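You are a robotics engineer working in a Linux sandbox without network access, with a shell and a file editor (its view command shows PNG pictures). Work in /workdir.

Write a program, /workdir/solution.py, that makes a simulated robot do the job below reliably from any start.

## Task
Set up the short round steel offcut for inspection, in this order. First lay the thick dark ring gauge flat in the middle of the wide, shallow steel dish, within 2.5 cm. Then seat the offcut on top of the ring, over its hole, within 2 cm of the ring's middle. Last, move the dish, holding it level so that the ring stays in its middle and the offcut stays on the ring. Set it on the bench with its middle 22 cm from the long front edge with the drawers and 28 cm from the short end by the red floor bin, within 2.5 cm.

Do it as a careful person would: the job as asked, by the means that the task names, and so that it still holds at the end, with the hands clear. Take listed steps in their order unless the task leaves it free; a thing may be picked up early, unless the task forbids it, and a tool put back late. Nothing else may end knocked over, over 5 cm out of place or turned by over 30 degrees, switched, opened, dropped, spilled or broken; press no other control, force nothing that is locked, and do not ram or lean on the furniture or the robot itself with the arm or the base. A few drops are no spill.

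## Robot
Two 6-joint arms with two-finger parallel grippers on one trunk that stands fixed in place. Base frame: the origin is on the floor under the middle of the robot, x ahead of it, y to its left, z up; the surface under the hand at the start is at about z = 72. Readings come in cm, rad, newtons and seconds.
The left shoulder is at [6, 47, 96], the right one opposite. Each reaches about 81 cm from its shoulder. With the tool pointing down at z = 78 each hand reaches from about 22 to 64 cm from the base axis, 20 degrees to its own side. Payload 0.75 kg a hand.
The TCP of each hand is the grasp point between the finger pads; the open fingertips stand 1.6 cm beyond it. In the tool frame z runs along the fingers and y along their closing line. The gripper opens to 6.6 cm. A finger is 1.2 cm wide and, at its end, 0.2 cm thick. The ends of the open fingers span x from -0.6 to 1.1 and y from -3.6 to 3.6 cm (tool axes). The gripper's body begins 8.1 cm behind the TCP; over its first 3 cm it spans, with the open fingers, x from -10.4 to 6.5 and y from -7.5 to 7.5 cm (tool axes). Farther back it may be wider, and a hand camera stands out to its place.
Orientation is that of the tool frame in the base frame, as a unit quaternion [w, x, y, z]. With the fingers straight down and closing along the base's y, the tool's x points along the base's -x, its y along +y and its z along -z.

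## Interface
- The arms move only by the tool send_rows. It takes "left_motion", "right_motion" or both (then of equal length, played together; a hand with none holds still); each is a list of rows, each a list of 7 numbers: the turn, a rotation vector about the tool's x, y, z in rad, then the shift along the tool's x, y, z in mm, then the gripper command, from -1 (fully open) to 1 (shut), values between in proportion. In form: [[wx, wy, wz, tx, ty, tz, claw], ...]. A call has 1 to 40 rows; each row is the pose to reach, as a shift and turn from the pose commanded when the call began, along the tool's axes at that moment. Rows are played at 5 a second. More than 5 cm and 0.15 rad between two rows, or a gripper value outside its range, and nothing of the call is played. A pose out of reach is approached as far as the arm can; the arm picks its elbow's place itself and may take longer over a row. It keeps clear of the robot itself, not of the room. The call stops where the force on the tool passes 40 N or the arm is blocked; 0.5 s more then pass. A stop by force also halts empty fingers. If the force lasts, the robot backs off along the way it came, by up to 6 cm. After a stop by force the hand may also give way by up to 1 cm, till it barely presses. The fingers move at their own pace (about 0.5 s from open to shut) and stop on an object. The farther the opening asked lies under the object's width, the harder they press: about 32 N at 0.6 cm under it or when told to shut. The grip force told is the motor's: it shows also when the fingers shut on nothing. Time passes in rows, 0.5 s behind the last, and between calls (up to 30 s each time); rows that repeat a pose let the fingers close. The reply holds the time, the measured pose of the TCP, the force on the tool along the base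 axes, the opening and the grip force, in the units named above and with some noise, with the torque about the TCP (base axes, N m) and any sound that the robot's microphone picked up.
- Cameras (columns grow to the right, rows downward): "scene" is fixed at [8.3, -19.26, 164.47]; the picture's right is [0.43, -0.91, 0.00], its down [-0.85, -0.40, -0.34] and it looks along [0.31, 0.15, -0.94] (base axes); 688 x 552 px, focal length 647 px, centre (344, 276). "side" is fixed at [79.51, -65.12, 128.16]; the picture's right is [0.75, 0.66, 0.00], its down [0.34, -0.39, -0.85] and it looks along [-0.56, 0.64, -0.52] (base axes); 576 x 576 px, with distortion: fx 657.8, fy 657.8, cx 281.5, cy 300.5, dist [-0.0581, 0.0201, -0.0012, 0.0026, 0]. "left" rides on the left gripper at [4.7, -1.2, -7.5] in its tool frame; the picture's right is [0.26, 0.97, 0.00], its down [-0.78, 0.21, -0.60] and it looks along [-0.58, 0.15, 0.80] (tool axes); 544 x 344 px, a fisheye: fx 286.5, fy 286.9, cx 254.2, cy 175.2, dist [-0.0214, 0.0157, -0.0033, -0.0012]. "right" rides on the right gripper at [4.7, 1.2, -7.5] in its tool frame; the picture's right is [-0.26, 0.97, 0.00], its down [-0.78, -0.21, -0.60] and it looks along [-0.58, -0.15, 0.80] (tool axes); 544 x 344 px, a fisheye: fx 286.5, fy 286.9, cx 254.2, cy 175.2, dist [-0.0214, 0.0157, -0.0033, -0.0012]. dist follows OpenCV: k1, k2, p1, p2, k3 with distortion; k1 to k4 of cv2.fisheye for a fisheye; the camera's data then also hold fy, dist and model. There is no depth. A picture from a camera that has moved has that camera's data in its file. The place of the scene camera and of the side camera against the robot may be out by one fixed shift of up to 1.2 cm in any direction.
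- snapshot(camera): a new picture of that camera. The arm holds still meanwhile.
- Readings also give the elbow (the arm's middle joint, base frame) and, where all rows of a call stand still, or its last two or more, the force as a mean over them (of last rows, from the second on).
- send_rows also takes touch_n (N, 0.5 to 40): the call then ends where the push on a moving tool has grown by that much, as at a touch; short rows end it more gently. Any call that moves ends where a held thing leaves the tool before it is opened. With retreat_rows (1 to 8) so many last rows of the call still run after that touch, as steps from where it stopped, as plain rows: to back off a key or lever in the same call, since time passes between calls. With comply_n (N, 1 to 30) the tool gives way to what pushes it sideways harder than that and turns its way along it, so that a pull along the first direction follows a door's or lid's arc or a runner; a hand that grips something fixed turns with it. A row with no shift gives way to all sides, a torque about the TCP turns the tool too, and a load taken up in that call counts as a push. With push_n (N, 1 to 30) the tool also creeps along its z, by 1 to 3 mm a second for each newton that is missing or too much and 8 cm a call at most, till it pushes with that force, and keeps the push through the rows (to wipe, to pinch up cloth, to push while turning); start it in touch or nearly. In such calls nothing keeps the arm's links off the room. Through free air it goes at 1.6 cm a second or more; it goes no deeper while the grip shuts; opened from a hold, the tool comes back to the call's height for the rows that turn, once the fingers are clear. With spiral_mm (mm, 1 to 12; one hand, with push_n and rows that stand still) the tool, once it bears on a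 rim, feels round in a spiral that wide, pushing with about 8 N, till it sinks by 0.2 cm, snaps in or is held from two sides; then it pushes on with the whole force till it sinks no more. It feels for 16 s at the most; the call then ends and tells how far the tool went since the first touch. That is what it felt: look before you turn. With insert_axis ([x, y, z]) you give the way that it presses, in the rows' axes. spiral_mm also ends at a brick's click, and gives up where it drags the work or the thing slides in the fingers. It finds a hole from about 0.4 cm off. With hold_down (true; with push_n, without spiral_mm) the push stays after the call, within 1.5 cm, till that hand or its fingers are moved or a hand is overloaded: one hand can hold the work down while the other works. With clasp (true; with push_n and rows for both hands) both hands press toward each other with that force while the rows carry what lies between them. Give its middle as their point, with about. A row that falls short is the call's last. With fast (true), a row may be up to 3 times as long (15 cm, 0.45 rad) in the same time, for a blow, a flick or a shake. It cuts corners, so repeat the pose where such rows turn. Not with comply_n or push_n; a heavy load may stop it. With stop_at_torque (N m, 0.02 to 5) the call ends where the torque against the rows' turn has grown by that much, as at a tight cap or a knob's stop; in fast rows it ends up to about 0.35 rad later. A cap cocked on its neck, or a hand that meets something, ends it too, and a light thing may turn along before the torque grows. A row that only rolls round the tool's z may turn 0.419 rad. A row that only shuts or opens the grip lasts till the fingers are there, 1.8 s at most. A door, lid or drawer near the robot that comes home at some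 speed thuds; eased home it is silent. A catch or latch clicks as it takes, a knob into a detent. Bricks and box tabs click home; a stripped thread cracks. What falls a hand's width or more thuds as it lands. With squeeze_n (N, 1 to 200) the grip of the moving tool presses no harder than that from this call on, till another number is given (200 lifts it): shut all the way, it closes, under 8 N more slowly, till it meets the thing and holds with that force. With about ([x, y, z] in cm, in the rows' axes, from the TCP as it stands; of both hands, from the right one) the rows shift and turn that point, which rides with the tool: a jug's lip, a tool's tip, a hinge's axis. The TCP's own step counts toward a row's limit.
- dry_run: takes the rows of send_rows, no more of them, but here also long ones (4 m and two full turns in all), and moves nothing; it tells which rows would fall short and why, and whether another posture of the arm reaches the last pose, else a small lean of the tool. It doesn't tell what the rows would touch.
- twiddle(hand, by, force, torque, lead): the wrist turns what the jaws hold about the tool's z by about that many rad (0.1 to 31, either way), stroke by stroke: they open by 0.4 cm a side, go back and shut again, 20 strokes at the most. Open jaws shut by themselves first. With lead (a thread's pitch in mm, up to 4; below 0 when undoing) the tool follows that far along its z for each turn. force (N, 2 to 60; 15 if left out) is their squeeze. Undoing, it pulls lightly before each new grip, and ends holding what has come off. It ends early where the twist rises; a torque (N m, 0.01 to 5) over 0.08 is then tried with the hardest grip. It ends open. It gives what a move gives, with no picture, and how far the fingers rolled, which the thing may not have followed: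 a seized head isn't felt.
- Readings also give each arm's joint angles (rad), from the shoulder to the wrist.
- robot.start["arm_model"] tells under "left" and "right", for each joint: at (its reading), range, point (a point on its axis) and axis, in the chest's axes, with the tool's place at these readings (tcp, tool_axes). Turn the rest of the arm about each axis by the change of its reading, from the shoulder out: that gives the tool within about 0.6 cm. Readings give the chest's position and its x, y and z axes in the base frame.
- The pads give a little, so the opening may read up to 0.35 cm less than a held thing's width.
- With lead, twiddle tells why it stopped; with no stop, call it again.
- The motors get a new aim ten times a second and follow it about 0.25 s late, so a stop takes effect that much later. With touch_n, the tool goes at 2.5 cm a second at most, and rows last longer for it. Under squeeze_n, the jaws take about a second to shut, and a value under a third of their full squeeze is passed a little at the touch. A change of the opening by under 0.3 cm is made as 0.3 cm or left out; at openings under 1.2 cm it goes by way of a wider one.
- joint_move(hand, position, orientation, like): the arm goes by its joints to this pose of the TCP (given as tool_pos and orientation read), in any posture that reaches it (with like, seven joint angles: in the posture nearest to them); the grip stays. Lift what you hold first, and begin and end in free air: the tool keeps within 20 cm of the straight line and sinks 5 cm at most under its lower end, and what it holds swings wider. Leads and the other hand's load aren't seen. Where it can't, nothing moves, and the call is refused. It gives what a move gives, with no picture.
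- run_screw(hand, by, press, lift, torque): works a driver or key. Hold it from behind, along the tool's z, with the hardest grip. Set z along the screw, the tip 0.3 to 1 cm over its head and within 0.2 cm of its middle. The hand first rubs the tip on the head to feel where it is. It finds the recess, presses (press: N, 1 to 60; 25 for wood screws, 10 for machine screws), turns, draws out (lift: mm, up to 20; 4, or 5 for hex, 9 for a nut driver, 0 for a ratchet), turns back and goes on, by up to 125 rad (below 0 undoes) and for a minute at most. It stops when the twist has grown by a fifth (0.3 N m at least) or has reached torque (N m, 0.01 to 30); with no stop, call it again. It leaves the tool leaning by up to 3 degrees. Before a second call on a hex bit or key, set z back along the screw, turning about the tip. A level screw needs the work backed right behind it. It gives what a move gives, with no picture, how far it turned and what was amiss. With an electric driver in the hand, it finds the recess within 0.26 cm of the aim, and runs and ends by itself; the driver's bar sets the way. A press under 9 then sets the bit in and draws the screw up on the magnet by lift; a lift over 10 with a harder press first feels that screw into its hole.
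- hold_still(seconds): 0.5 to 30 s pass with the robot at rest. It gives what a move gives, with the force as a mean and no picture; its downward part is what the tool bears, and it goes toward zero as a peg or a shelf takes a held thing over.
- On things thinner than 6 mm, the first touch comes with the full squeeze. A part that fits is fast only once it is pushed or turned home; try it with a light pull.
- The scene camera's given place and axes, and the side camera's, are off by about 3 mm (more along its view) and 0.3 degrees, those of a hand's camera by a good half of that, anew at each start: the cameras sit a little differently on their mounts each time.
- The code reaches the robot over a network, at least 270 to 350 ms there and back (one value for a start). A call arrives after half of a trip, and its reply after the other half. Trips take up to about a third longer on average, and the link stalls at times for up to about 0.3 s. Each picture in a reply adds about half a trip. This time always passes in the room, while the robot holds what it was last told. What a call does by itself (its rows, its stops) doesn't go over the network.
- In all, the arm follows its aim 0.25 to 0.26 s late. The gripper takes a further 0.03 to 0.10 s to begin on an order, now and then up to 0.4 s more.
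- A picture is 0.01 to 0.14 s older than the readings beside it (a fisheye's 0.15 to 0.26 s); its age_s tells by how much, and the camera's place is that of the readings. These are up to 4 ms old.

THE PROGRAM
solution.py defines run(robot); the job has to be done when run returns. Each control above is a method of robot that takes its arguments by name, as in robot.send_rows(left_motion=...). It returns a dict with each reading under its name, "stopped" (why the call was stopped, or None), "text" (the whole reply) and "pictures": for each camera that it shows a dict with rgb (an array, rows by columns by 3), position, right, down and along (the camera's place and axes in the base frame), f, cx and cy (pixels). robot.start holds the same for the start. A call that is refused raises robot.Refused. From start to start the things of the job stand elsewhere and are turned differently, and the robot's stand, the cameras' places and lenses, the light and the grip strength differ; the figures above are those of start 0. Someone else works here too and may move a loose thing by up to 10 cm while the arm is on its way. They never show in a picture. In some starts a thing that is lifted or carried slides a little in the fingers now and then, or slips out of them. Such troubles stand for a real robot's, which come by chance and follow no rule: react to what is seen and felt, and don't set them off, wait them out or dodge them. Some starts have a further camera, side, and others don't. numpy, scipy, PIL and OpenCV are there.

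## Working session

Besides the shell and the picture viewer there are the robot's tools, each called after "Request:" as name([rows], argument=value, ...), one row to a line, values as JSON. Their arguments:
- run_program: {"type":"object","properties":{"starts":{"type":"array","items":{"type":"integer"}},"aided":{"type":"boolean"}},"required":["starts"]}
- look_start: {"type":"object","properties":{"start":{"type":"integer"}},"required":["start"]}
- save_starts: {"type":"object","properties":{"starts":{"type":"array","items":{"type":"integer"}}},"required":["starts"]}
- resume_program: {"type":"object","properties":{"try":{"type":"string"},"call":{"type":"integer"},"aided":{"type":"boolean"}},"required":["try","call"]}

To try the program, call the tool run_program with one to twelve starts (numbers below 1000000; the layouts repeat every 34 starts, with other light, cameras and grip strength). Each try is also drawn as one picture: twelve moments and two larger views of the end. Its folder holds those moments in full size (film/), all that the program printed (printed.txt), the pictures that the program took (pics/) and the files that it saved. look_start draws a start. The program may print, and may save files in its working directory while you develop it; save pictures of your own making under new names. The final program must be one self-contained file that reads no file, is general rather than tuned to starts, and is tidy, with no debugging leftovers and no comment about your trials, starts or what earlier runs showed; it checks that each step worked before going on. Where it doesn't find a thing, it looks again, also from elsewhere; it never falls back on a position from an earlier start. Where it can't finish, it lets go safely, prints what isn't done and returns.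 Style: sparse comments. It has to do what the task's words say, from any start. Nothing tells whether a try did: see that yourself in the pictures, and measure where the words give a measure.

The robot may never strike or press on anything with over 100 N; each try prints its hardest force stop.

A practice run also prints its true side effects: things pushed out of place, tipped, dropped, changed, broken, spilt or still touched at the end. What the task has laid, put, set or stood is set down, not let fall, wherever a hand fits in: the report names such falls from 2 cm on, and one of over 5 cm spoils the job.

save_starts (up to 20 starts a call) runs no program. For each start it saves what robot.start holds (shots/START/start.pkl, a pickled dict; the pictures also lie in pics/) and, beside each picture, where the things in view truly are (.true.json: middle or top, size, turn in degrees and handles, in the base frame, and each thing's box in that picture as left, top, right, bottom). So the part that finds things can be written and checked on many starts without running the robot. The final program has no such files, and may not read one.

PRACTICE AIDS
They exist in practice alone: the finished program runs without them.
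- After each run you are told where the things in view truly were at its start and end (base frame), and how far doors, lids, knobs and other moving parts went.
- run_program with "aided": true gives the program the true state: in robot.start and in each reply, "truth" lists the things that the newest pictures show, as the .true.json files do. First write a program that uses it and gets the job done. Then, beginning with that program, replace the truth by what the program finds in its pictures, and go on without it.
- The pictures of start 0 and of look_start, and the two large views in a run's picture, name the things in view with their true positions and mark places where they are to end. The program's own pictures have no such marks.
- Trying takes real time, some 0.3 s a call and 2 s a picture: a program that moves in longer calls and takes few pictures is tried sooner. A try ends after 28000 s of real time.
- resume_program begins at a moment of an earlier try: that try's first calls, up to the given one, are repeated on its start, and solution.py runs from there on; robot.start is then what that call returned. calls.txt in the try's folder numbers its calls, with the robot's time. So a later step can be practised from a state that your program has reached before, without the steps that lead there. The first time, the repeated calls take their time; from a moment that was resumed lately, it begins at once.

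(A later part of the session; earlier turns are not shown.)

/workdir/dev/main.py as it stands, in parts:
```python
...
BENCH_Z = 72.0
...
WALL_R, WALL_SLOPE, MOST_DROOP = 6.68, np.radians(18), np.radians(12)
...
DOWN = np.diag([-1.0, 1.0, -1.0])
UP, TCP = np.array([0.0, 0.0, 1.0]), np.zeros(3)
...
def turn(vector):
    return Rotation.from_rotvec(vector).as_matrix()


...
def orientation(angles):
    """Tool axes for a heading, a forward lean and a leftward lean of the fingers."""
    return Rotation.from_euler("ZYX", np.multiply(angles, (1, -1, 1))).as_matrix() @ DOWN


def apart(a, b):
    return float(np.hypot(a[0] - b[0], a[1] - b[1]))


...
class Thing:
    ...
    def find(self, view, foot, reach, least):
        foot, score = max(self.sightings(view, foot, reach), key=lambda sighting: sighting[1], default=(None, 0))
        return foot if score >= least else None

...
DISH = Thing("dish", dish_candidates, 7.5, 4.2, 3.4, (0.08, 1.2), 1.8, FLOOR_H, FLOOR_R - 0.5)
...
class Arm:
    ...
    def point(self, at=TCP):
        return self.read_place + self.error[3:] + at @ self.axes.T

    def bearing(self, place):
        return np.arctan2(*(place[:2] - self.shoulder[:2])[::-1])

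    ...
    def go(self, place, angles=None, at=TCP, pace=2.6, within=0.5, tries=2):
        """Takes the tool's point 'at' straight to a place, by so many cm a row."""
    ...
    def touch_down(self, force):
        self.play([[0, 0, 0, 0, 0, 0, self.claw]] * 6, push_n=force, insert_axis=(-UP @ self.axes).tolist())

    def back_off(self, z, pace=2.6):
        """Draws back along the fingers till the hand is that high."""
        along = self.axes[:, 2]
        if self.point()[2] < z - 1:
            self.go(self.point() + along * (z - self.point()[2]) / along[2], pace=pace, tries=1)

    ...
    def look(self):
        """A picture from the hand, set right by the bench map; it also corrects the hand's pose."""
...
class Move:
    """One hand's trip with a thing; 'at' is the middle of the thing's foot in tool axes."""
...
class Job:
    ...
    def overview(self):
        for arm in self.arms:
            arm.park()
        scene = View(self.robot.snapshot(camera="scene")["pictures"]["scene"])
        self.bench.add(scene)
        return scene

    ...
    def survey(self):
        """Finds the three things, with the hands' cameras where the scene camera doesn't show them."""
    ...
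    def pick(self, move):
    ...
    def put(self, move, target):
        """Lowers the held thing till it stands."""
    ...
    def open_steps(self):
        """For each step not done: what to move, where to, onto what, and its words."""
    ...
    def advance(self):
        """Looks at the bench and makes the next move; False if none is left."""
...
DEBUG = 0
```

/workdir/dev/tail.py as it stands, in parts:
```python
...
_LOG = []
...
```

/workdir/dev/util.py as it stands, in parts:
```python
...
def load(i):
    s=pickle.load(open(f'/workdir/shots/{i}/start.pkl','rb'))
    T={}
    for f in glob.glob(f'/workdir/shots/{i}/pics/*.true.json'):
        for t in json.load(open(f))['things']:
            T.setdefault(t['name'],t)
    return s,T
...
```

```bash
cd /workdir/runs; cat ../dev/calls.py; for s in 1 31 2 16 30; do echo "=== $s"; grep "slid\|!!" 018_start$s/dbg.txt | head -14 | tr '\n' ' ' | cut -c1-700; echo; done; python3 ../dev/calls.py 018_start1 90 100;  python3 ../dev/calls.py 018_start31 88 99
```

```text
import off,sys,numpy as np
np.set_printoptions(precision=3,suppress=True,linewidth=220)
L=off.log(sys.argv[1]); a,b=int(sys.argv[2]),int(sys.argv[3]); n=0
for name,kw,o in L:
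    if name=='follow' and a<=n<=b: print('     want',np.degrees(kw[3]-kw[2]).round(1),'got',np.degrees(kw[6]-kw[2]).round(1),'slack',np.degrees(kw[4]).round(1),'lead',np.degrees(kw[5]).round(1))
    if name in('start','look','follow'): continue
    n+=1
    if name=='send_rows' and a<=n<=b:
        k=[k for k in kw if k.endswith('_motion')][0]; s=k.split('_')[0]
        print(n,s,len(kw[k]),np.round(kw[k][-1],2),o[s+'_tool_pos'],o[s+'_force'],o[s+'_moment'],o[s+'_joint angles'],o[s+'_opening'],'STOP' if o['stopped'] else '')
=== 1
  slid [-0.02  0.11  0.  ] 5.05   slid [ 0.05  0.   -0.  ] 5.05   slid [-0.07 -0.04  0.  ] 5.02   slid [-0.04  0.03 -0.  ] 2.05   slid [0.02 0.06 0.  ] 2.05   slid [ 0.04 -0.05  0.  ] 2.05 

=== 31
  slid [-0.17  0.12  0.01] 5.06   slid [ 0.04 -0.09 -0.  ] 5.06   slid [ 0.03 -0.02 -0.  ] 5.06   slid [-0.02 -0.01  0.  ] 5.06   slid [-0.11  0.1  -0.  ] 2.03   slid [-0.01 -0.12  0.  ] 2.05   slid [ 0.06  0.   -0.  ] 2.05 

=== 2
  slid [-0.04  0.03 -0.  ] 5.07   slid [ 0.04  0.02 -0.  ] 5.07   slid [ 0.04 -0.05  0.  ] 5.07   slid [0.13 0.01 0.  ] 2.06   slid [ 0.03 -0.   -0.  ] 2.06   slid [ 0.04  0.02 -0.  ] 2.06 

=== 16
  slid [-0.01 -0.08 -0.  ] 5.03   slid [ 0.05 -0.01  0.01] 5.03   slid [-0.02 -0.03 -0.  ] 5.03   slid [ 0.15 -0.19 -0.  ] 2.07   slid [-0.02  0.06 -0.  ] 2.07   slid [0.01 0.03 0.  ] 2.07 

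=== 30
  slid [ 0.01 -0.02 -0.  ] 5.04   slid [ 0.01 -0.07  0.  ] 5.04   slid [0.01 0.03 0.  ] 5.04   slid [-0.11 -0.09  0.  ] 2.07   slid [ 0.2   0.06 -0.  ] 2.07   slid [-0.   -0.03  0.  ] 2.07 

90 right 13 [ -0.08  -0.01  -0.     1.47  10.45 -32.65   1.  ] [38.99, -45.43, 77.58] [12.7, -1.2, -19.0] [-0.68, 0.01, -0.07] [-0.216, 0.372, 0.0, 2.262, 0.82, 0.632, -0.52] 0.38 
     want [-2.7 -4.   0.   0.6  2.4  5.2 -2.9] got [-2.3 -3.3  0.   1.3  2.2  4.4 -2.5] slack [ 0.2  0.8  0.  -0.4  0.3 -0.3  0.2] lead [-0.2 -0.8  0.   0.4  0.3  0.3 -0.2]
91 right 5 [-0.01 -0.01 -0.01 -8.78  3.63 -3.86  1.  ] [39.18, -45.5, 77.87] [-2.6, 1.5, -16.7] [-0.61, 0.03, -0.02] [-0.227, 0.37, 0.0, 2.253, 0.824, 0.653, -0.527] 0.39 
     want [-0.4 -0.7  0.  -0.5  0.3  0.8 -0.6] got [-0.6 -0.1  0.  -0.5  0.2  1.2 -0.4] slack [-0.2 -1.5  0.   0.4  0.3  0.3 -0.2] lead [-0.2 -0.8  0.  -0.4  0.3  0.3 -0.2]
93 right 9 [-0.1   0.02  0.01  6.47 -2.42  2.2   1.  ] [39.6, -45.83, 78.9] [6.8, -0.6, -3.3] [-0.65, 0.1, 0.01] [-0.288, 0.367, 0.0, 2.26, 0.951, 0.717, -0.698] 0.39 
     want [-3.3  0.1  0.   0.4  7.6  3.5 -9.8] got [-3.5 -0.2  0.   0.4  7.3  3.7 -9.8] slack [-0.2 -0.8  0.  -0.4  0.3  0.3 -0.2] lead [-0.2  0.8  0.   0.4  0.3  0.3 -0.2]
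95 right 15 [ 0.01 -0.01  0.02 35.56 90.04 60.51  1.  ] [39.99, -34.62, 78.59] [-11.4, -3.5, 2.1] [-0.15, 0.32, 0.29] [0.084, 0.36, 0.0, 2.286, 1.161, 0.545, -0.541] 0.39 
     want [21.4 -0.4  0.   1.7 12.6 -9.2  8.8] got [21.3 -0.4  0.   1.5 12.  -9.9  9. ] slack [-0.2  0.8  0.   0.4  0.3  0.3 -0.2] lead [ 0.2  0.8  0.  -0.4  0.3 -0.3  0.2]
96 right 3 [-0.01  0.03  0.01 10.67 -1.57  1.24  1.  ] [39.82, -34.3, 78.62] [2.9, -0.3, -0.3] [-0.6, -0.01, -0.19] [0.086, 0.363, 0.0, 2.286, 1.169, 0.559, -0.539] 0.39 
     want [0.1 0.  0.  0.2 0.4 0.7 0. ] got [0.1 0.2 0.  0.  0.5 0.8 0.1] slack [ 0.2  0.8  0.  -0.4  0.3 -0.3  0.2] lead [0.2 0.8 0.  0.4 0.3 0.3 0.2]
98 right 15 [-0.   -0.01  0.   37.71 88.24 56.65  1.  ] [39.71, -23.4, 78.32] [-12.6, -7.0, 1.0] [-0.4, 0.12, -0.14] [0.421, 0.422, 0.0, 2.175, 1.236, 0.428, -0.274] 0.43 
     want [19.2  3.3  0.  -6.6  5.1 -7.  14.2] got [19.2  3.4  0.  -6.4  3.8 -7.5 15.2] slack [0.2 0.8 0.  0.4 0.3 0.3 0.1] lead [ 0.2  0.8  0.  -0.4 -0.3 -0.3  0.2]
99 right 3 [-0.04 -0.   -0.01 -0.37 15.3  -9.21  1.  ] [39.6, -22.96, 78.55] [-2.4, -3.0, -12.3] [-0.58, 0.01, 0.01] [0.421, 0.422, 0.0, 2.171, 1.255, 0.447, -0.295] 0.43 
     want [ 0.1 -0.1  0.  -0.2  0.9  0.5 -0.7] got [ 0.   0.   0.  -0.2  1.1  1.1 -1.2] slack [ 0.2  0.8  0.  -0.4 -0.3 -0.3  0.2] lead [ 0.2 -0.8  0.  -0.4  0.3  0.3 -0.2]
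89 right 3 [0. 0. 0. 0. 0. 0. 1.] [40.61, -51.35, 75.32] [2.6, -2.2, 7.2] [0.36, 0.35, 0.04] [-0.309, 0.497, 0.0, 2.077, 0.517, 0.707, -0.611] 0.26 
91 right 13 [ -0.07  -0.04  -0.02 -10.18   7.42 -38.23   1.  ] [40.3, -51.66, 77.18] [-1.8, 2.0, -17.1] [-0.77, -0.14, -0.03] [-0.353, 0.464, 0.0, 2.068, 0.545, 0.805, -0.665] 0.35 
     want [-2.4 -3.   0.  -0.6  2.2  6.  -3. ] got [-2.5 -1.9  0.  -0.5  1.6  5.6 -3.1] slack [ 0.2  0.8  0.   0.4  0.3 -0.3 -0.2] lead [-0.2 -0.8  0.  -0.4  0.3  0.3 -0.2]
92 right 5 [-0.01  0.    0.01  0.25  1.94  0.44  1.  ] [40.41, -51.61, 77.32] [-3.5, 1.4, -14.9] [-0.77, -0.16, -0.02] [-0.353, 0.463, 0.0, 2.063, 0.552, 0.812, -0.668] 0.35 
     want [ 0.  -1.   0.   0.   0.6  0.4  0. ] got [ 0.  -0.1  0.  -0.3  0.4  0.4 -0.2] slack [-0.2 -1.9  0.  -0.4  0.3  0.3 -0.2] lead [-0.2 -0.8  0.  -0.4  0.3  0.3 -0.2]
94 right 9 [-0.09 -0.02 -0.   -3.46  4.72 -8.71  1.  ] [40.99, -51.48, 78.4] [-0.7, 1.1, -13.9] [-0.86, -0.14, -0.1] [-0.391, 0.463, 0.0, 2.049, 0.641, 0.874, -0.754] 0.38 
     want [-2.2  0.   0.  -0.8  4.8  3.7 -4.9] got [-2.2  0.   0.  -0.8  5.1  3.6 -4.9] slack [-0.2 -0.8  0.  -0.4  0.3  0.3 -0.2] lead [-0.2 -0.8  0.  -0.4  0.3  0.3 -0.2]
96 right 5 [-0.06  0.03  0.01  6.99 -3.44  7.79  1.  ] [40.72, -51.5, 78.52] [-12.2, 6.9, -1.2] [-0.89, -0.11, -0.07] [-0.415, 0.473, 0.0, 2.046, 0.677, 0.915, -0.805] 0.54 
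     want [-1.5  0.7  0.  -0.3  2.2  2.4 -3. ] got [-1.4  0.6  0.  -0.2  2.1  2.3 -2.9] slack [-0.2 -0.8  0.  -0.4  0.3  0.3 -0.2] lead [-0.2  0.8  0.  -0.4  0.3  0.3 -0.2]
98 right 11 [  0.01  -0.01   0.    -0.57 -16.11  24.44   1.  ] [40.78, -51.95, 76.19] [-11.2, -0.5, 10.5] [-0.1, 0.4, 0.35] [-0.426, 0.539, 0.0, 2.039, 0.709, 0.862, -0.871] 0.34 
     want [ 0.   4.6  0.  -0.2  2.3 -3.3 -3.6] got [-0.6  3.8  0.  -0.4  1.8 -3.  -3.8] slack [-0.2  0.8  0.  -0.4  0.3  0.3 -0.2] lead [-0.2  0.8  0.  -0.4  0.3 -0.3 -0.2]
99 right 6 [0. 0. 0. 0. 0. 0. 1.] [40.8, -51.95, 76.18] [-5.8, -1.2, 3.7] [-0.4, 0.13, 0.19] [-0.426, 0.539, 0.0, 2.039, 0.709, 0.862, -0.866] 0.34 
```

```bash
cd /workdir/dev; cat > grip.py <<'E'
import pickle,sys,glob
for p in sys.argv[1:]:
  for d in sorted(glob.glob(f'/workdir/runs/{p}_*'),key=lambda d:int(d.split('start')[1])):
    L=pickle.load(open(d+'/log.pkl','rb'))
    g=[round(o[s+'_grip_force']) for n,k,o in L if o and n=='send_rows' for s in('left','right') if 0.1<o[s+'_opening']<0.8 and o[s+'_grip_force']>5]
    dr=[]
    for l in open(d+'/dbg.txt'):
        if l.startswith('    droop'): w=l.replace('[',' ').replace(']',' ').split(); dr.append('%d'%(float(w[1])))
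        if l.startswith('route') and 'dish' in l: dr.append('|'+l.split()[1][0])
        if l.startswith(('Setback','Looking')): dr.append('<'+l.split(':')[1].strip()[4:18]+'>')
    print(d.split('/')[-1], (min(g),max(g)) if g else None, *dr[:30])
E
python3 grip.py 016 017 018
```

```text
016_start4 (32, 34) <ring is not wh> |r 5 10 10 10 10 10 10 11 |l -2 -2 -2
016_start5 (21, 23) |r 10 14 13 13 12 13 13
016_start6 (33, 34) |r 9 9 10 10 9 10 10 10
016_start8 (32, 34) <ring is not wh> |r 5 9 9 10 10 |l -10 -10 -11 -11
016_start9 (24, 26) |r 3 3 3 3 3 3 3
016_start10 (22, 23) <ring is not wh> <right arm stop> |r 8 8 8 9 8 9 |l -5 -9 -10 -18 <dish has shift>
017_start11 (33, 33) |r 6 6 7 7 7 7
017_start12 (32, 34) |r 8 7 8 8 8 8 8
017_start15 (24, 26) |r 8 8 9 9 9 8 |l -6 -6 -6 -7
017_start16 (25, 26) <ring doesn't g> <ring doesn't g> |r 11 12 20 <dish has shift> |r 9 9 19 <dish has shift> |r 10 10 10 10
017_start17 (28, 28) <ring is not wh> |r 9 10 10 10 10
017_start18 (32, 33) <right arm stop> |r 10 10 11 15 14 14 18 <dish has shift>
017_start19 (32, 34) <right arm stop> |r 2 1 2 2 2 2
017_start20 (24, 24) |r 10 10 10 10 10 10 14 14 14
017_start21 (32, 34) <ring is not wh> |r 6 6 6 5 5 6 6 6
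017_start22 (32, 34) |r 8 8 8 8 8 8 |l -5 -6 -6 -6
017_start23 (33, 33) <ring is not wh> |r 6 6 8 7 6 7 7 |l -5 -8 -9 -9 -9
017_start27 (33, 33) <ring is not wh> |r 2 3 3 3 3
018_start1 (32, 34) |r 8 18 <dish has shift> <offcut is not > <offcut is not > <offcut is not > <offcut is not > <offcut is not > <offcut is not > <offcut is not > <offcut is not > <offcut is not > <offcut is not > <offcut is not > <offcut is not > <offcut is not > <offcut is not > <offcut is not > <offcut is not > <offcut is not >
018_start2 (32, 34) |r 8 9 10 14 <dish has shift> |l -6 -10 -10 -10 -10
018_start16 (24, 26) |r 10 10 11 17 <dish has shift> |r 10 10 11 10
018_start24 (32, 33) |r 5 5 5 5 5 5 5 5
018_start25 (23, 24) |r 3 3 3 3 3 3 4 4 |l -8 -10 -10 -10
018_start26 (26, 26) |r 11 11 11 11 11 10
018_start28 (33, 34) <ring is not wh> |r 4 4 5 5 4 5
018_start29 (33, 34) |r 11 12 10 11 11 12
018_start30 (26, 26) |r 5 5 5 5 4 6 10 16 <dish has shift>
018_start31 (32, 34) |r 9 14 11 <dish has shift> <offcut can't b> <offcut can't b> <offcut is not > |r 10 10 10 10 10 10 10 <offcut can't b>
018_start32 (33, 34) |r 4 5 5 5
018_start33 (25, 26) |r 6 8 8 8 8 7
```

```bash
cd /workdir/dev; cat pinch.py; cat off.py | head -40; python3 pinch.py 016 017 018 2>&1 | tail -50
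```

```text
import off,sys,glob,re,numpy as np,main as M
np.set_printoptions(precision=2,suppress=True,linewidth=220)
for d in sorted(sum([glob.glob(f'/workdir/runs/{p}_*') for p in sys.argv[1:]],[])):
    run=d.split('/')[-1]; txt=open(d+'/dbg.txt').read().split('\n'); L=pickle=None
    L=__import__('pickle').load(open(d+'/log.pkl','rb')); calls={}; n=0
    for k,(name,kw,o) in enumerate(L):
        if name in('start','look','follow'): continue
        n+=1; calls[n]=k
    for i,l in enumerate(txt):
        if 'gripped dish' not in l: continue
        n=int(re.search(r'\[(\d+) ',txt[i+1]).group(1)); k=calls[n]; info=L[k+1][1]; o=L[k][2]; rep=L[k-1][2]
        T=[t for t in o['truth'] if t['name'].endswith('dish')]
        if not T: continue
        T=T[0]; R=M.turn(info['error'][:3])@info['axes']; p=info['place']+info['error'][3:]; tip=p+1.6*R[:,2]
        out=R[:2,1]*np.sign(-R[:2,1]@R[:2,2]); ang=np.degrees(np.arctan2(out[1],out[0]))
        dr=[]
        for m in txt[i:]:
            if m.startswith('route'): break
            if 'droop' in m: dr.append(m.replace('[',' ').replace(']',' ').split()[1:4:2])
        if not dr: continue
        yaw=T['yaw']
        print(run,info['side'][0],'tipz %.2f'%(tip[2]-72),'lean %.1f'%np.degrees(np.arcsin(abs(R[2,1]))),'rel yaw %.0f'%((ang-yaw)%360),'open',info['opening'],'F',rep[info['side']+'_grip_force'],txt[i-1].strip(),'droop',dr[0],dr[min(2,len(dr)-1)])
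import pickle,sys,numpy as np,cv2,importlib.util
sys.path.insert(0,'/workdir/dev')
import main as M
from util import save,grid
def log(run):
    import glob
    d=glob.glob(f'/workdir/runs/{run}*')[0]
    return pickle.load(open(d+'/log.pkl','rb'))
def views(run):
    """yields (call no, camera, corrected masked View, truth dict, look info)"""
    L=log(run); n=0; out=[]
    for k,(name,kw,o) in enumerate(L):
        if name in('start','look','follow'): continue
        n+=1
        if name!='snapshot': continue
        v=M.View(o['pictures'][kw['camera']]); info=None
        T={t['name'].split()[-1]:t for t in o.get('truth',[])}
        if kw['camera']!='scene' and k+1<len(L) and L[k+1][0]=='look':
            info=L[k+1][1]
            for s in (1,-1):
                v=v.without(info['place']+((M.FINGER+(0,info['opening']/2,0))*(1,s,1))@info['axes'].T)
            v=v.moved(info['error'],info['place'])
        out.append((n,kw['camera'],v,T,info))
    return out
def top(v,lo,hi,z=72,step=0.12):
    lo=np.array(lo,float);shape=tuple(((np.array(hi)-lo)/step).astype(int))
    im,seen=v.flat(v.rgb,lo,shape,step,z)
    im=im*(0.45+0.55*seen[...,None])
    return im.astype(np.uint8)[::-1,::-1].copy()
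016_start10 r tipz 1.86 lean 18.5 rel yaw 18 open 0.34 F 23.0 off [-0.09 -0.02  0.02] droop ['8.', '-6.'] ['8.', '-6.']
016_start10 l tipz 1.81 lean 17.8 rel yaw 203 open 0.41 F 22.8 off [-0.1   0.05 -0.02] droop ['-5.', '0.'] ['-10.', '0.']
016_start4 r tipz 1.89 lean 18.3 rel yaw 271 open 0.25 F 33.1 off [ 0.3  -0.06  0.02] droop ['5.', '-1.'] ['10.', '-1.']
016_start4 l tipz 1.98 lean 18.6 rel yaw 84 open 0.34 F 33.2 off [ 0.05 -0.12  0.01] droop ['-2.', '1.'] ['-2.', '1.']
016_start5 r tipz 1.87 lean 18.0 rel yaw 91 open 0.26 F 22.0 off [-0.09  0.07  0.05] droop ['10.', '0.'] ['13.', '0.']
016_start6 r tipz 1.83 lean 17.5 rel yaw 272 open 0.25 F 33.1 off [-0.09  0.09 -0.07] droop ['9.', '-1.'] ['10.', '-1.']
016_start8 r tipz 1.78 lean 17.8 rel yaw 270 open 0.23 F 32.3 off [-0.04  0.07 -0.05] droop ['5.', '-1.'] ['9.', '-1.']
016_start8 l tipz 1.72 lean 18.3 rel yaw 63 open 0.25 F 32.6 off [-0.13 -0.12 -0.17] droop ['-10.', '1.'] ['-11.', '1.']
016_start9 r tipz 1.92 lean 18.5 rel yaw 275 open 0.36 F 25.0 off [ 0.02 -0.    0.04] droop ['3.', '-4.'] ['3.', '-4.']
017_start11 r tipz 1.83 lean 17.8 rel yaw 59 open 0.33 F 32.9 off [-0.02  0.09 -0.02] droop ['6.', '1.'] ['7.', '1.']
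017_start12 r tipz 1.82 lean 18.2 rel yaw 322 open 0.25 F 33.1 off [0.1  0.04 0.01] droop ['8.', '0.'] ['8.', '-1.']
017_start15 r tipz 1.86 lean 17.7 rel yaw 10 open 0.29 F 25.5 off [ 0.09 -0.   -0.01] droop ['8.', '2.'] ['9.', '2.']
017_start15 l tipz 1.86 lean 17.6 rel yaw 176 open 0.44 F 25.5 off [-0.23 -0.09 -0.02] droop ['-6.', '1.'] ['-6.', '1.']
017_start16 r tipz 1.78 lean 18.4 rel yaw 295 open 0.27 F 25.4 off [-0.03 -0.01 -0.01] droop ['11.', '1.'] ['20.', '12.']
017_start16 r tipz 1.83 lean 18.3 rel yaw 296 open 0.25 F 25.1 off [ 0.09 -0.02 -0.03] droop ['9.', '0.'] ['19.', '0.']
017_start16 r tipz 1.91 lean 18.3 rel yaw 294 open 0.27 F 25.0 off [0.08 0.01 0.05] droop ['10.', '1.'] ['10.', '1.']
017_start17 r tipz 1.84 lean 18.0 rel yaw 116 open 0.26 F 27.8 off [-0.03  0.04 -0.04] droop ['9.', '-1.'] ['10.', '-1.']
017_start18 r tipz 1.84 lean 18.3 rel yaw 345 open 0.25 F 32.6 off [ 0.27 -0.05  0.05] droop ['10.', '2.'] ['11.', '2.']
017_start19 r tipz 1.86 lean 18.3 rel yaw 47 open 0.4 F 32.8 off [-0.02  0.02 -0.  ] droop ['2.', '-4.'] ['2.', '-4.']
017_start20 r tipz 1.73 lean 18.1 rel yaw 321 open 0.25 F 24.4 off [-0.02  0.03 -0.06] droop ['10.', '1.'] ['10.', '1.']
017_start21 r tipz 1.87 lean 18.1 rel yaw 262 open 0.36 F 33.1 off [-0.06  0.01 -0.05] droop ['6.', '0.'] ['6.', '-1.']
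017_start22 r tipz 1.75 lean 18.6 rel yaw 14 open 0.25 F 33.4 off [-0.12 -0.11 -0.12] droop ['8.', '-1.'] ['8.', '-1.']
017_start22 l tipz 1.67 lean 18.1 rel yaw 194 open 0.25 F 33.1 off [-0.09 -0.11 -0.18] droop ['-5.', '0.'] ['-6.', '0.']
017_start23 r tipz 1.92 lean 17.8 rel yaw 215 open 0.29 F 33.0 off [ 0.28 -0.12  0.05] droop ['6.', '3.'] ['8.', '3.']
017_start23 l tipz 1.92 lean 18.0 rel yaw 38 open 0.26 F 33.1 off [ 0.17 -0.03 -0.07] droop ['-5.', '1.'] ['-9.', '1.']
017_start27 r tipz 1.96 lean 18.4 rel yaw 152 open 0.38 F 33.3 off [ 0.08 -0.11  0.05] droop ['2.', '-1.'] ['3.', '-1.']
018_start1 r tipz 1.85 lean 18.2 rel yaw 15 open 0.25 F 32.9 off [-0.03  0.02  0.03] droop ['8.', '-2.'] ['18.', '-2.']
018_start16 r tipz 1.82 lean 18.0 rel yaw 294 open 0.27 F 25.5 off [ 0.04  0.01 -0.04] droop ['10.', '1.'] ['11.', '1.']
018_start16 r tipz 1.91 lean 18.0 rel yaw 295 open 0.27 F 25.1 off [ 0.   -0.11  0.04] droop ['10.', '1.'] ['11.', '1.']
018_start2 r tipz 1.83 lean 17.9 rel yaw 191 open 0.25 F 32.7 off [-0.27  0.   -0.04] droop ['8.', '1.'] ['10.', '2.']
018_start2 l tipz 1.71 lean 17.9 rel yaw 39 open 0.24 F 32.6 off [ 0.14 -0.05 -0.16] droop ['-6.', '0.'] ['-10.', '0.']
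018_start24 r tipz 1.79 lean 18.1 rel yaw 83 open 0.34 F 33.4 off [-0.31  0.05 -0.03] droop ['5.', '2.'] ['5.', '2.']
018_start25 r tipz 1.78 lean 18.3 rel yaw 124 open 0.38 F 22.9 off [-0.11 -0.03 -0.06] droop ['3.', '-6.'] ['3.', '-7.']
018_start25 l tipz 1.68 lean 17.7 rel yaw 269 open 0.26 F 23.2 off [-0.16 -0.26 -0.34] droop ['-8.', '2.'] ['-10.', '1.']
018_start26 r tipz 2.02 lean 18.2 rel yaw 271 open 0.26 F 25.6 off [-0.14  0.02  0.07] droop ['11.', '-1.'] ['11.', '-1.']
018_start28 r tipz 1.84 lean 18.1 rel yaw 180 open 0.38 F 33.2 off [ 0.02 -0.05  0.02] droop ['4.', '0.'] ['5.', '0.']
018_start29 r tipz 1.95 lean 18.2 rel yaw 270 open 0.25 F 32.8 off [-0.09  0.12  0.07] droop ['11.', '0.'] ['10.', '-1.']
018_start30 r tipz 1.96 lean 18.1 rel yaw 160 open 0.38 F 25.8 off [-0.12  0.01  0.11] droop ['5.', '5.'] ['5.', '5.']
018_start31 r tipz 1.78 lean 18.0 rel yaw 297 open 0.26 F 33.1 off [-0.16  0.08 -0.02] droop ['9.', '-1.'] ['11.', '13.']
018_start31 r tipz 1.91 lean 18.2 rel yaw 295 open 0.24 F 32.6 off [ 0.02 -0.05  0.05] droop ['10.', '1.'] ['10.', '1.']
018_start32 r tipz 1.74 lean 17.5 rel yaw 7 open 0.34 F 33.6 off [-0.05  0.08 -0.08] droop ['4.', '1.'] ['5.', '1.']
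018_start33 r tipz 1.80 lean 17.7 rel yaw 164 open 0.29 F 25.0 off [ 0.02  0.04 -0.05] droop ['6.', '1.'] ['8.', '2.']
```

```bash
cd /workdir/runs; for d in 016_* 017_* 018_*; do x=$(grep "slid" $d/dbg.txt | tr -d '[]' | awk '{m=sqrt($2*$2+$3*$3+$4*$4); if(m>0.3) printf "(%s %s %s|%s) ",$2,$3,$4,$5}'); y=$(grep -c "slipped" $d/dbg.txt); [ -n "$x" -o "$y" != 0 ] && echo $d $x slipped:$y; done; cat /workdir/shots/1/pics/*scene*.true.json 2>/dev/null | python3 -c "
import json,sys
for t in json.load(sys.stdin):
    if any(k in t['name'] for k in ('dish','gauge','offcut')): print(t)"
```

```text
016_start6 (0.01 0.33 -0.|1.98) slipped:0
017_start20 (-0.39 0.07 0.01|5.06) slipped:0
017_start21 (-0.62 -0.15 -0.|5.18) (0.42 0.1 0.|5.18) (-0.47 -0.12 0.|5.18) slipped:0Traceback (most recent call last):
  File "<string>", line 4, in <module>
    if any(k in t['name'] for k in ('dish','gauge','offcut')): print(t)
       ~~~^^^^^^^^^^^^^^^^^^^^^^^^^^^^^^^^^^^^^^^^^^^^^^^^^^^
  File "<string>", line 4, in <genexpr>
    if any(k in t['name'] for k in ('dish','gauge','offcut')): print(t)
                ~^^^^^^^^
TypeError: string indices must be integers, not 'str'
```

```bash
cd /workdir/dev; sed -i "s#glob.glob(f'/workdir/runs/{run}\*')\[0\]#sorted(glob.glob(f'/workdir/runs/{run}*'),key=len)[0]#" off.py; python3 calls.py 018_start1 90 100; cat crop.py; cat /workdir/shots/1/pics/*scene*.true.json | head -c 1500
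```

```text
91 right 3 [0. 0. 0. 0. 0. 0. 1.] [34.76, -42.95, 75.57] [9.7, 1.9, 6.6] [0.4, 0.69, -0.12] [-0.08, 0.375, 0.0, 2.334, 0.634, 0.565, -0.677] 0.25 
93 right 8 [ -0.07  -0.03  -0.04 -13.47   2.7  -21.2    1.  ] [34.97, -43.39, 76.37] [-2.9, 2.3, -13.6] [-0.71, -0.44, -0.19] [-0.127, 0.374, 0.0, 2.306, 0.646, 0.653, -0.782] 0.34 
     want [-2.7 -0.5  0.  -1.3  1.9  5.  -5.1] got [-2.7 -0.1  0.  -1.6  0.7  5.  -6. ] slack [ 0.2  0.8  0.   0.4  0.3 -0.3 -0.2] lead [-0.2 -0.8  0.  -0.4  0.3  0.3 -0.2]
94 right 5 [-0.01  0.01  0.04  6.09  5.43  1.75  1.  ] [34.77, -43.16, 76.35] [7.0, -1.6, -16.7] [-0.76, -0.41, 0.06] [-0.129, 0.374, 0.0, 2.314, 0.665, 0.654, -0.773] 0.34 
     want [ 0.1 -0.4  0.   0.3  1.1  0.   1. ] got [-0.1  0.   0.   0.5  1.1  0.1  0.5] slack [-0.2 -0.8  0.  -0.4  0.3  0.3 -0.2] lead [ 0.2 -0.8  0.   0.4  0.3  0.3  0.2]
96 right 8 [-0.07  0.    0.01 -5.53 -1.18 -0.32  1.  ] [35.49, -43.17, 77.16] [-7.2, 1.0, -0.7] [-0.63, -0.18, -0.12] [-0.166, 0.377, 0.0, 2.288, 0.719, 0.719, -0.833] 0.43 
     want [-1.9  0.3  0.  -1.2  2.8  3.6 -3.4] got [-2.1  0.2  0.  -1.5  3.1  3.7 -3.4] slack [ 0.2 -0.8  0.   0.4  0.3  0.2  0.2] lead [-0.2  0.8  0.  -0.4  0.3  0.3 -0.2]
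97 right 4 [ 0.    0.03 -0.01 10.41  1.72  5.01  1.  ] [35.04, -43.04, 76.94] [1.7, -0.3, 0.0] [-0.51, -0.3, -0.21] [-0.161, 0.38, 0.0, 2.295, 0.709, 0.719, -0.84] 0.43 
     want [ 0.2  0.2  0.   0.2 -0.3  0.   0. ] got [ 0.3  0.2  0.   0.4 -0.6  0.  -0.4] slack [-0.2  0.8  0.  -0.4  0.3  0.3 -0.2] lead [ 0.2  0.8  0.   0.4 -0.3  0.3 -0.2]
99 right 6 [ 0.01 -0.02  0.   -8.27 -7.83 10.2   1.  ] [35.14, -43.17, 75.82] [-11.7, -5.1, 13.3] [-0.14, 0.37, 0.42] [-0.164, 0.419, 0.0, 2.29, 0.735, 0.689, -0.878] 0.25 
     want [ 0.   2.7  0.  -0.1  1.8 -1.9 -2.4] got [-0.2  2.2  0.  -0.3  1.5 -1.7 -2.2] slack [ 0.2  0.8  0.   0.4 -0.3  0.3 -0.2] lead [ 0.2  0.8  0.  -0.4  0.3 -0.3 -0.2]
100 right 6 [0. 0. 0. 0. 0. 0. 1.] [35.18, -43.15, 75.8] [-8.8, -6.5, 13.2] [-0.02, 0.46, 0.46] [-0.164, 0.421, 0.0, 2.29, 0.738, 0.689, -0.883] 0.25 
"""crop.py out half run:call[:key] ... -> top views around a thing"""
import sys,off,numpy as np,cv2,main as M
from PIL import Image
out,half=sys.argv[1],float(sys.argv[2]); ims=[]; cache={}
for a in sys.argv[3:]:
    p=a.split(':'); run,call=p[0],int(p[1]); key=p[2] if len(p)>2 else 'gauge'
    if run not in cache: cache[run]=off.views(run)
    last=None
    for n,cam,v,T,info in cache[run]:
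        if key in T: last=np.array(T[key]['centre'])
        if n==call: break
    c=last; px=v.project(c); d=np.linalg.norm(c-v.place); h=half*v.lens['f']/d
    g=np.linspace(-h,h,300); im=cv2.remap(v.rgb,(px[0]+g[None]+0*g[:,None]).astype('f4'),(px[1]+g[:,None]+0*g[None]).astype('f4'),cv2.INTER_CUBIC).clip(0,255).astype('u1')
    cv2.putText(im,a,(2,12),0,0.45,(255,255,0),1); ims.append(im)
while len(ims)%4 and len(ims)>4: ims.append(0*ims[0])
Image.fromarray(np.vstack([np.hstack(ims[i:i+4]) for i in range(0,len(ims),4)])).save(out)
{"time_s": 0.0, "things": [{"name": "thread ring gauge", "centre": [47.8, -19.4, 73.2], "size": [5.3, 5.0, 2.4], "yaw": -96.0, "tilt": 0, "foot_top_z": [72.0, 74.4], "box": [390, 218, 421, 250]}, {"name": "steel parts dish", "centre": [33.6, -35.8, 74.1], "size": [15.0, 14.6, 4.2], "yaw": -101.0, "tilt": 0, "foot_top_z": [72.0, 76.2], "box": [426, 290, 517, 378]}, {"name": "steel offcut", "centre": [27.5, -16.7, 72.7], "size": [2.2, 2.2, 1.4], "yaw": 180.0, "tilt": 0, "foot_top_z": [72.0, 73.4], "box": [344, 323, 357, 336]}, {"name": "steel bench top", "top": [49.0, -65.0, 72.0], "size": [66.0, 196.0], "yaw": -180.0}, {"name": "green start button", "centre": [61.6, -46.0, 79.1], "handles": [[61.6, -46.0, 79.5]], "moves": "slides", "axis": [0.0, 0.0, -1.0], "now": -0.0, "shut_open": [0.0, 0.4], "box": [572, 199, 587, 212]}, {"name": "black stop button", "centre": [61.6, -52.5, 79.1], "handles": [[61.6, -52.5, 79.5]], "moves": "slides", "axis": [0.0, 0.0, -1.0], "now": -0.0, "shut_open": [0.0, 0.4], "box": [609, 211, 624, 224]}, {"name": "outfeed switch", "centre": [61.6, -39.0, 79.7], "handles": [[61.6, -39.0, 80.2]], "moves": "turns", "axis": [0.0, 0.0, -1.0], "pivot": [61.6, -39.0, 78.6], "now": 0.0, "shut_open": [0.0, 60.0], "box": [532,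 178, 548, 199]}, {"name": "blue reset button", "centre": [61.6, -59.0, 79.1], "handles": [[61.6, -59.0, 79.5]], "moves": "slides", "axis": [0.0, 0.0, -1.0], "now": -0.0, "shut_open": [0.0, 0.4]}, {"name": "infeed switch", "centre": [61.6, -
```

```bash
cd /workdir/dev; cat > exp_a.py <<'E'
import pickle, numpy as np
from scipy.spatial.transform import Rotation as Ro
def run(robot):
    L=[e for e in pickle.load(open('/workdir/runs/018_start1/log.pkl','rb')) if e[0] not in('start','look','follow')]
    def show(tag,o=None):
        s=robot.snapshot(camera='right')
        T={t['name'].split()[-1]:(t['centre'],t.get('tilt'),t.get('yaw')) for t in s['truth'] if t['name'].split()[-1] in('gauge','dish','offcut')}
        print(tag,o and (o['clock'],o['right_tool_pos'],o['right_opening'],o['right_grip_force']),T['dish'],T['offcut'])
    for n in (93,94):
        o=robot.send_rows(**L[n-1][1]); show(n,o)
    rows=np.array(L[95][1]['right_motion']); prev=np.zeros(7)
    for k,r in enumerate(rows[:6]):
        A=Ro.from_rotvec(prev[:3]); d=np.r_[(A.inv()*Ro.from_rotvec(r[:3])).as_rotvec(),A.inv().apply(r[3:6]-prev[3:6]),1]
        o=robot.send_rows(right_motion=[d.tolist()]); show(('96',k),o); prev=r
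    for k in range(4):
        o=robot.hold_still(seconds=3); show('hold',o)
    for k in range(8):
        o=robot.send_rows(right_motion=[[0,0,0,0,1.5,-3,1]]*2); show('up',o)
    for k in range(4):
        o=robot.hold_still(seconds=5); show('hold',o)
E
cp exp_a.py ../solution.py
```

```text
(no output)
```

Request:
resume_program(try="018_start1", call=92, aided=true)

```text
start 1: the program ran to its end; ended at 256 s after 48 calls; force stops 0; side effects: dish is still touched; picture: runs/019_start1/film.png
truly, at the start (base frame, cm): thread ring gauge middle [47.8, -19.4, 73.2], turned -96.0 degrees; steel parts dish middle [33.6, -35.8, 74.1], turned -101.0 degrees; steel offcut middle [27.5, -16.7, 72.7], turned 180.0 degrees; steel bench top top [49.0, -65.0, 72.0], turned -180.0 degrees; green start button middle [61.6, -46.0, 79.1], slid to -0.0 (shut 0.0, open 0.4); black stop button middle [61.6, -52.5, 79.1], slid to -0.0 (shut 0.0, open 0.4); outfeed switch middle [61.6, -39.0, 79.7], turned to 0.0 degrees (shut 0.0, open 60.0); blue reset button middle [61.6, -59.0, 79.1], slid to -0.0 (shut 0.0, open 0.4); infeed switch middle [61.6, -32.0, 79.7], turned to 0.0 degrees (shut 0.0, open 60.0); bolt middle [49.0, -3.6, 72.9], turned 180.0 degrees; red emergency stop middle [63.0, -66.3, 80.9], slid to 0.0 (shut 0.0, open 0.6); white jog dies button middle [71.5, -46.0, 79.1], slid to -0.0 (shut 0.0, open 0.4); grey jog pusher button middle [71.5, -52.5, 79.1], slid to -0.0 (shut 0.0, open 0.4); work lamp switch middle [71.5, -39.0, 79.7], turned to 60.0 degrees (shut 0.0, open 60.0); yellow zero button middle [71.5, -59.0, 79.1], slid to -0.0 (shut 0.0, open 0.4); coolant pump switch middle [71.5, -32.0, 79.7], turned to 60.0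 degrees (shut 0.0, open 60.0)
truly, at the end (base frame, cm): thread ring gauge middle [33.2, -35.7, 77.3], turned -149.0 degrees; steel parts dish middle [33.3, -35.8, 76.8], turned -94.0 degrees; steel offcut middle [32.7, -34.4, 79.1], turned 166.0 degrees; steel bench top top [49.0, -65.0, 72.0], turned -180.0 degrees; green start button middle [61.6, -46.0, 79.1], slid to -0.0 (shut 0.0, open 0.4); outfeed switch middle [61.6, -39.0, 79.7], turned to 0.0 degrees (shut 0.0, open 60.0); black stop button middle [61.6, -52.5, 79.1], slid to -0.0 (shut 0.0, open 0.4); infeed switch middle [61.6, -32.0, 79.7], turned to 0.0 degrees (shut 0.0, open 60.0); blue reset button middle [61.6, -59.0, 79.1], slid to -0.0 (shut 0.0, open 0.4); white jog dies button middle [71.5, -46.0, 79.1], slid to -0.0 (shut 0.0, open 0.4); work lamp switch middle [71.5, -39.0, 79.7], turned to 60.0 degrees (shut 0.0, open 60.0); grey jog pusher button middle [71.5, -52.5, 79.1], slid to -0.0 (shut 0.0, open 0.4); coolant pump switch middle [71.5, -32.0, 79.7], turned to 60.0 degrees (shut 0.0, open 60.0); yellow zero button middle [71.5, -59.0, 79.1], slid to -0.0 (shut 0.0, open 0.4); bronze drive nut middle [66.0, -15.0, 74.0], turned 180.0 degrees; bolt middle [49.0, -3.6, 72.9], turned 180.0 degrees
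truly, parts that move: green start button slides from 0 (shut) to 4 (open) mm: -0 at the start, -0 to -0 on the way, -0 at the end; black stop button slides from 0 (shut) to 4 (open) mm: -0 at the start, -0 to -0 on the way, -0 at the end; outfeed switch turns from 0 (shut) to 60 (open) degrees: 0 at the start, 0 to 0 on the way, 0 at the end; blue reset button slides from 0 (shut) to 4 (open) mm: -0 at the start, -0 to -0 on the way, -0 at the end; infeed switch turns from 0 (shut) to 60 (open) degrees: 0 at the start, 0 to 0 on the way, 0 at the end; red emergency stop slides from 0 (shut) to 6 (open) mm: 0 at the start, 0 to 0 on the way, 0 at the end; white jog dies button slides from 0 (shut) to 4 (open) mm: -0 at the start, -0 to -0 on the way, -0 at the end; grey jog pusher button slides from 0 (shut) to 4 (open) mm: -0 at the start, -0 to -0 on the way, -0 at the end
.0)
('96', 0) (190.6, [34.87, -43.21, 76.47], 0.37, 33.5) ([33.1, -36.1, 74.5], 5, -94.0) ([32.6, -35.1, 76.8], 5, 167.0)
('96', 1) (192.1, [35.09, -43.22, 76.65], 0.37, 33.6) ([33.2, -36.0, 74.7], 4, -94.0) ([32.7, -35.1, 77.1], 4, 168.0)
('96', 2) (193.7, [35.13, -43.18, 76.73], 0.37, 32.4) ([33.3, -36.0, 74.9], 4, -94.0) ([32.8, -35.1, 77.2], 4, 167.0)
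('96', 3) (195.2, [35.17, -43.18, 76.87], 0.37, 33.1) ([33.4, -35.9, 75.1], 3, -94.0) ([32.8, -35.1, 77.4], 3, 167.0)
('96', 4) (196.8, [35.18, -43.15, 76.94], 0.37, 33.4) ([33.3, -35.9, 75.2], 3, -94.0) ([32.8, -35.1, 77.6], 3, 167.0)
('96', 5) (198.3, [35.36, -43.1, 77.05], 0.37, 32.7) ([33.6, -35.8, 75.4], 2, -94.0) ([33.0, -35.0, 77.7], 2, 167.0)
hold (202.7, [35.4, -43.1, 77.05], 0.37, 32.9) ([33.6, -35.8, 75.4], 2, -94.0) ([33.0, -35.0, 77.7], 2, 167.0)
hold (207.0, [35.42, -43.13, 77.03], 0.37, 33.0) ([33.6, -35.8, 75.3], 2, -95.0) ([33.1, -35.0, 77.7], 2, 167.0)
hold (211.4, [35.43, -43.13, 77.02], 0.37, 32.7) ([33.6, -35.8, 75.3], 2, -95.0) ([33.1, -35.0, 77.7], 2, 167.0)
hold (215.7, [35.43, -43.13, 77.01], 0.37, 33.1) ([33.6, -35.8, 75.3], 2, -95.0) ([33.1, -35.0, 77.7], 2, 167.0)
up (217.5, [35.33, -43.08, 77.04], 0.37, 32.9) ([33.5, -35.8, 75.4], 2, -94.0) ([32.9, -35.0, 77.7], 2, 167.0)
up (219.2, [34.98, -43.08, 77.14], 0.47, 32.6) ([33.1, -35.8, 74.7], 5, -94.0) ([32.5, -34.3, 77.0], 5, 166.0)
up (221.0, [34.8, -43.08, 77.18], 0.43, 33.0) ([32.9, -35.8, 74.8], 5, -94.0) ([32.3, -34.3, 77.0], 5, 166.0)
up (222.7, [34.82, -43.06, 77.41], 0.43, 33.5) ([32.9, -35.8, 75.0], 5, -94.0) ([32.3, -34.3, 77.3], 5, 166.0)
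up (224.5, [34.84, -43.05, 77.75], 0.43, 32.9) ([33.0, -35.8, 75.3], 5, -94.0) ([32.4, -34.3, 77.6], 5, 166.0)
up (226.2, [34.92, -43.08, 78.11], 0.43, 33.0) ([33.1, -35.8, 75.7], 5, -94.0) ([32.5, -34.3, 78.0], 5, 166.0)
up (228.0, [34.94, -43.07, 78.48], 0.43, 33.1) ([33.1, -35.8, 76.0], 5, -94.0) ([32.5, -34.3, 78.3], 5, 166.0)
up (229.7, [34.97, -43.07, 78.83], 0.43, 32.8) ([33.1, -35.8, 76.4], 5, -94.0) ([32.5, -34.3, 78.7], 5, 166.0)
hold (236.1, [35.04, -43.05, 78.98], 0.43, 33.0) ([33.2, -35.8, 76.5], 5, -94.0) ([32.6, -34.3, 78.8], 5, 166.0)
hold (242.4, [35.08, -43.04, 79.06], 0.43, 33.0) ([33.2, -35.8, 76.6], 5, -94.0) ([32.6, -34.3, 78.9], 5, 166.0)
hold (248.8, [35.15, -43.05, 79.13], 0.43, 32.9) ([33.3, -35.8, 76.7], 4, -94.0) ([32.7, -34.3, 79.0], 4, 166.0)
hold (255.1, [35.19, -43.07, 79.23], 0.43, 33.1) ([33.3, -35.8, 76.8], 4, -94.0) ([32.7, -34.4, 79.1], 4, 166.0)
```

```bash
cd /workdir/dev; cat > exp_b.py <<'E'

def euler(R):
    h, l, s = Rotation.from_matrix(R @ DOWN).as_euler("ZYX"); return np.array([h, -l, s])
def experiment(R):
    global DEBUG
    job = Job(R); job.goal = np.array([40., 10, 72]); DEBUG = 0
    for _ in range(8):
        try:
            job.survey(); st = job.open_steps()
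            if st[0][0] is DISH: break
            job.advance()
        except Setback as e: print(' setback', e)
    arm = job.arms[1]
    def truth():
        o = R.snapshot(camera='right')
        T = {t['name'].split()[-1]: t for t in o['truth']}
        return T
    for rep in range(REPS):
      for name, joint, tips, tl, press in VARIANTS:
        try:
            scene = job.overview()
            src = DISH.find(scene, np.array([41., -30, 72]), 25, 0.3)
            job.places['dish'] = src
            yaw = [t for t in R.snapshot(camera='scene')['truth'] if t['name'].endswith('dish')][0]['yaw']
            want = np.degrees(arm.bearing(src)) - 10
            per = 360 / 14
            h0 = yaw + 270 + 90 + per / 2 * joint
            h = np.radians(h0 + per * round((want - h0) / per))
            def pose(h, extra=0): return euler(turn([0, 0, h]) @ turn([WALL_SLOPE + extra, 0, 0]) @ turn([0, -np.radians(tl), 0]) @ DOWN)
            take = pose(h); A = orientation(take)
            depth = tips + 0.5 + 0.3 * abs(np.sin(np.radians(tl)))
            at = (0, 0, 1.1) + (turn([0, 0, h]) @ (0, WALL_R, -depth)) @ A
            move = Move(arm, DISH, src, src, at, tuple(take), tuple(take), 0)
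            fingers = arm.fingers
            if press:
                def f(o):
                    if o == 0: arm.touch_down(press); arm.look(); move.at = (move.source - arm.point()) @ arm.axes
                    fingers(o)
                arm.fingers = f
            try: job.pick(move)
            finally: arm.fingers = fingers
            tipz = arm.point(np.array([0, 0, 1.6]))[2] - 72
            start = arm.point(move.at); out = ['%.2f' % arm.opening]
            other = np.array([38., -34 + (6 if start[1] < -34 else -6), 72])
            ends = [start, other, other + (0, 12 if other[1] < -34 else -12, 0)]
            for k, p in enumerate([ends[0], ends[1], ends[2], ends[1], ends[2], ends[1]]):
                arm.go(p + 2.2 * UP, pose(h, np.radians(5)), move.at, pace=0.9 if k else 0.35, within=0.35)
                T = truth()
                out.append('%.2f/%d/%.1f' % (arm.opening, T['dish']['tilt'], apart(T['offcut']['centre'], T['gauge']['centre']) if 'offcut' in T else -1))
            print(' EXP', name, 'tip %.2f' % tipz, *out)
            job.put(move, np.r_[arm.point(move.at)[:2], 72])
        except Setback as e:
            print(' EXP', name, 'setback', e)
        try:
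            arm.fingers(DISH.gap); arm.back_off(BENCH_Z + 9, pace=1.0)
        except Setback as e: print(' EXP', name, 'setback2', e)
        del _LOG[1:]
REPS = 3
VARIANTS = [('flat', 0, 1.8, 0, 0), ('joint', 1, 1.8, 0, 0), ('flat-deep', 0, 1.6, 0, 2), ('joint-deep', 1, 1.6, 0, 2), ('flat-lean', 0, 1.8, 22, 0)]
E
cat main.py tail.py exp_b.py > ../solution.py; python3 -m py_compile ../solution.py
```

```text
(no output)
```

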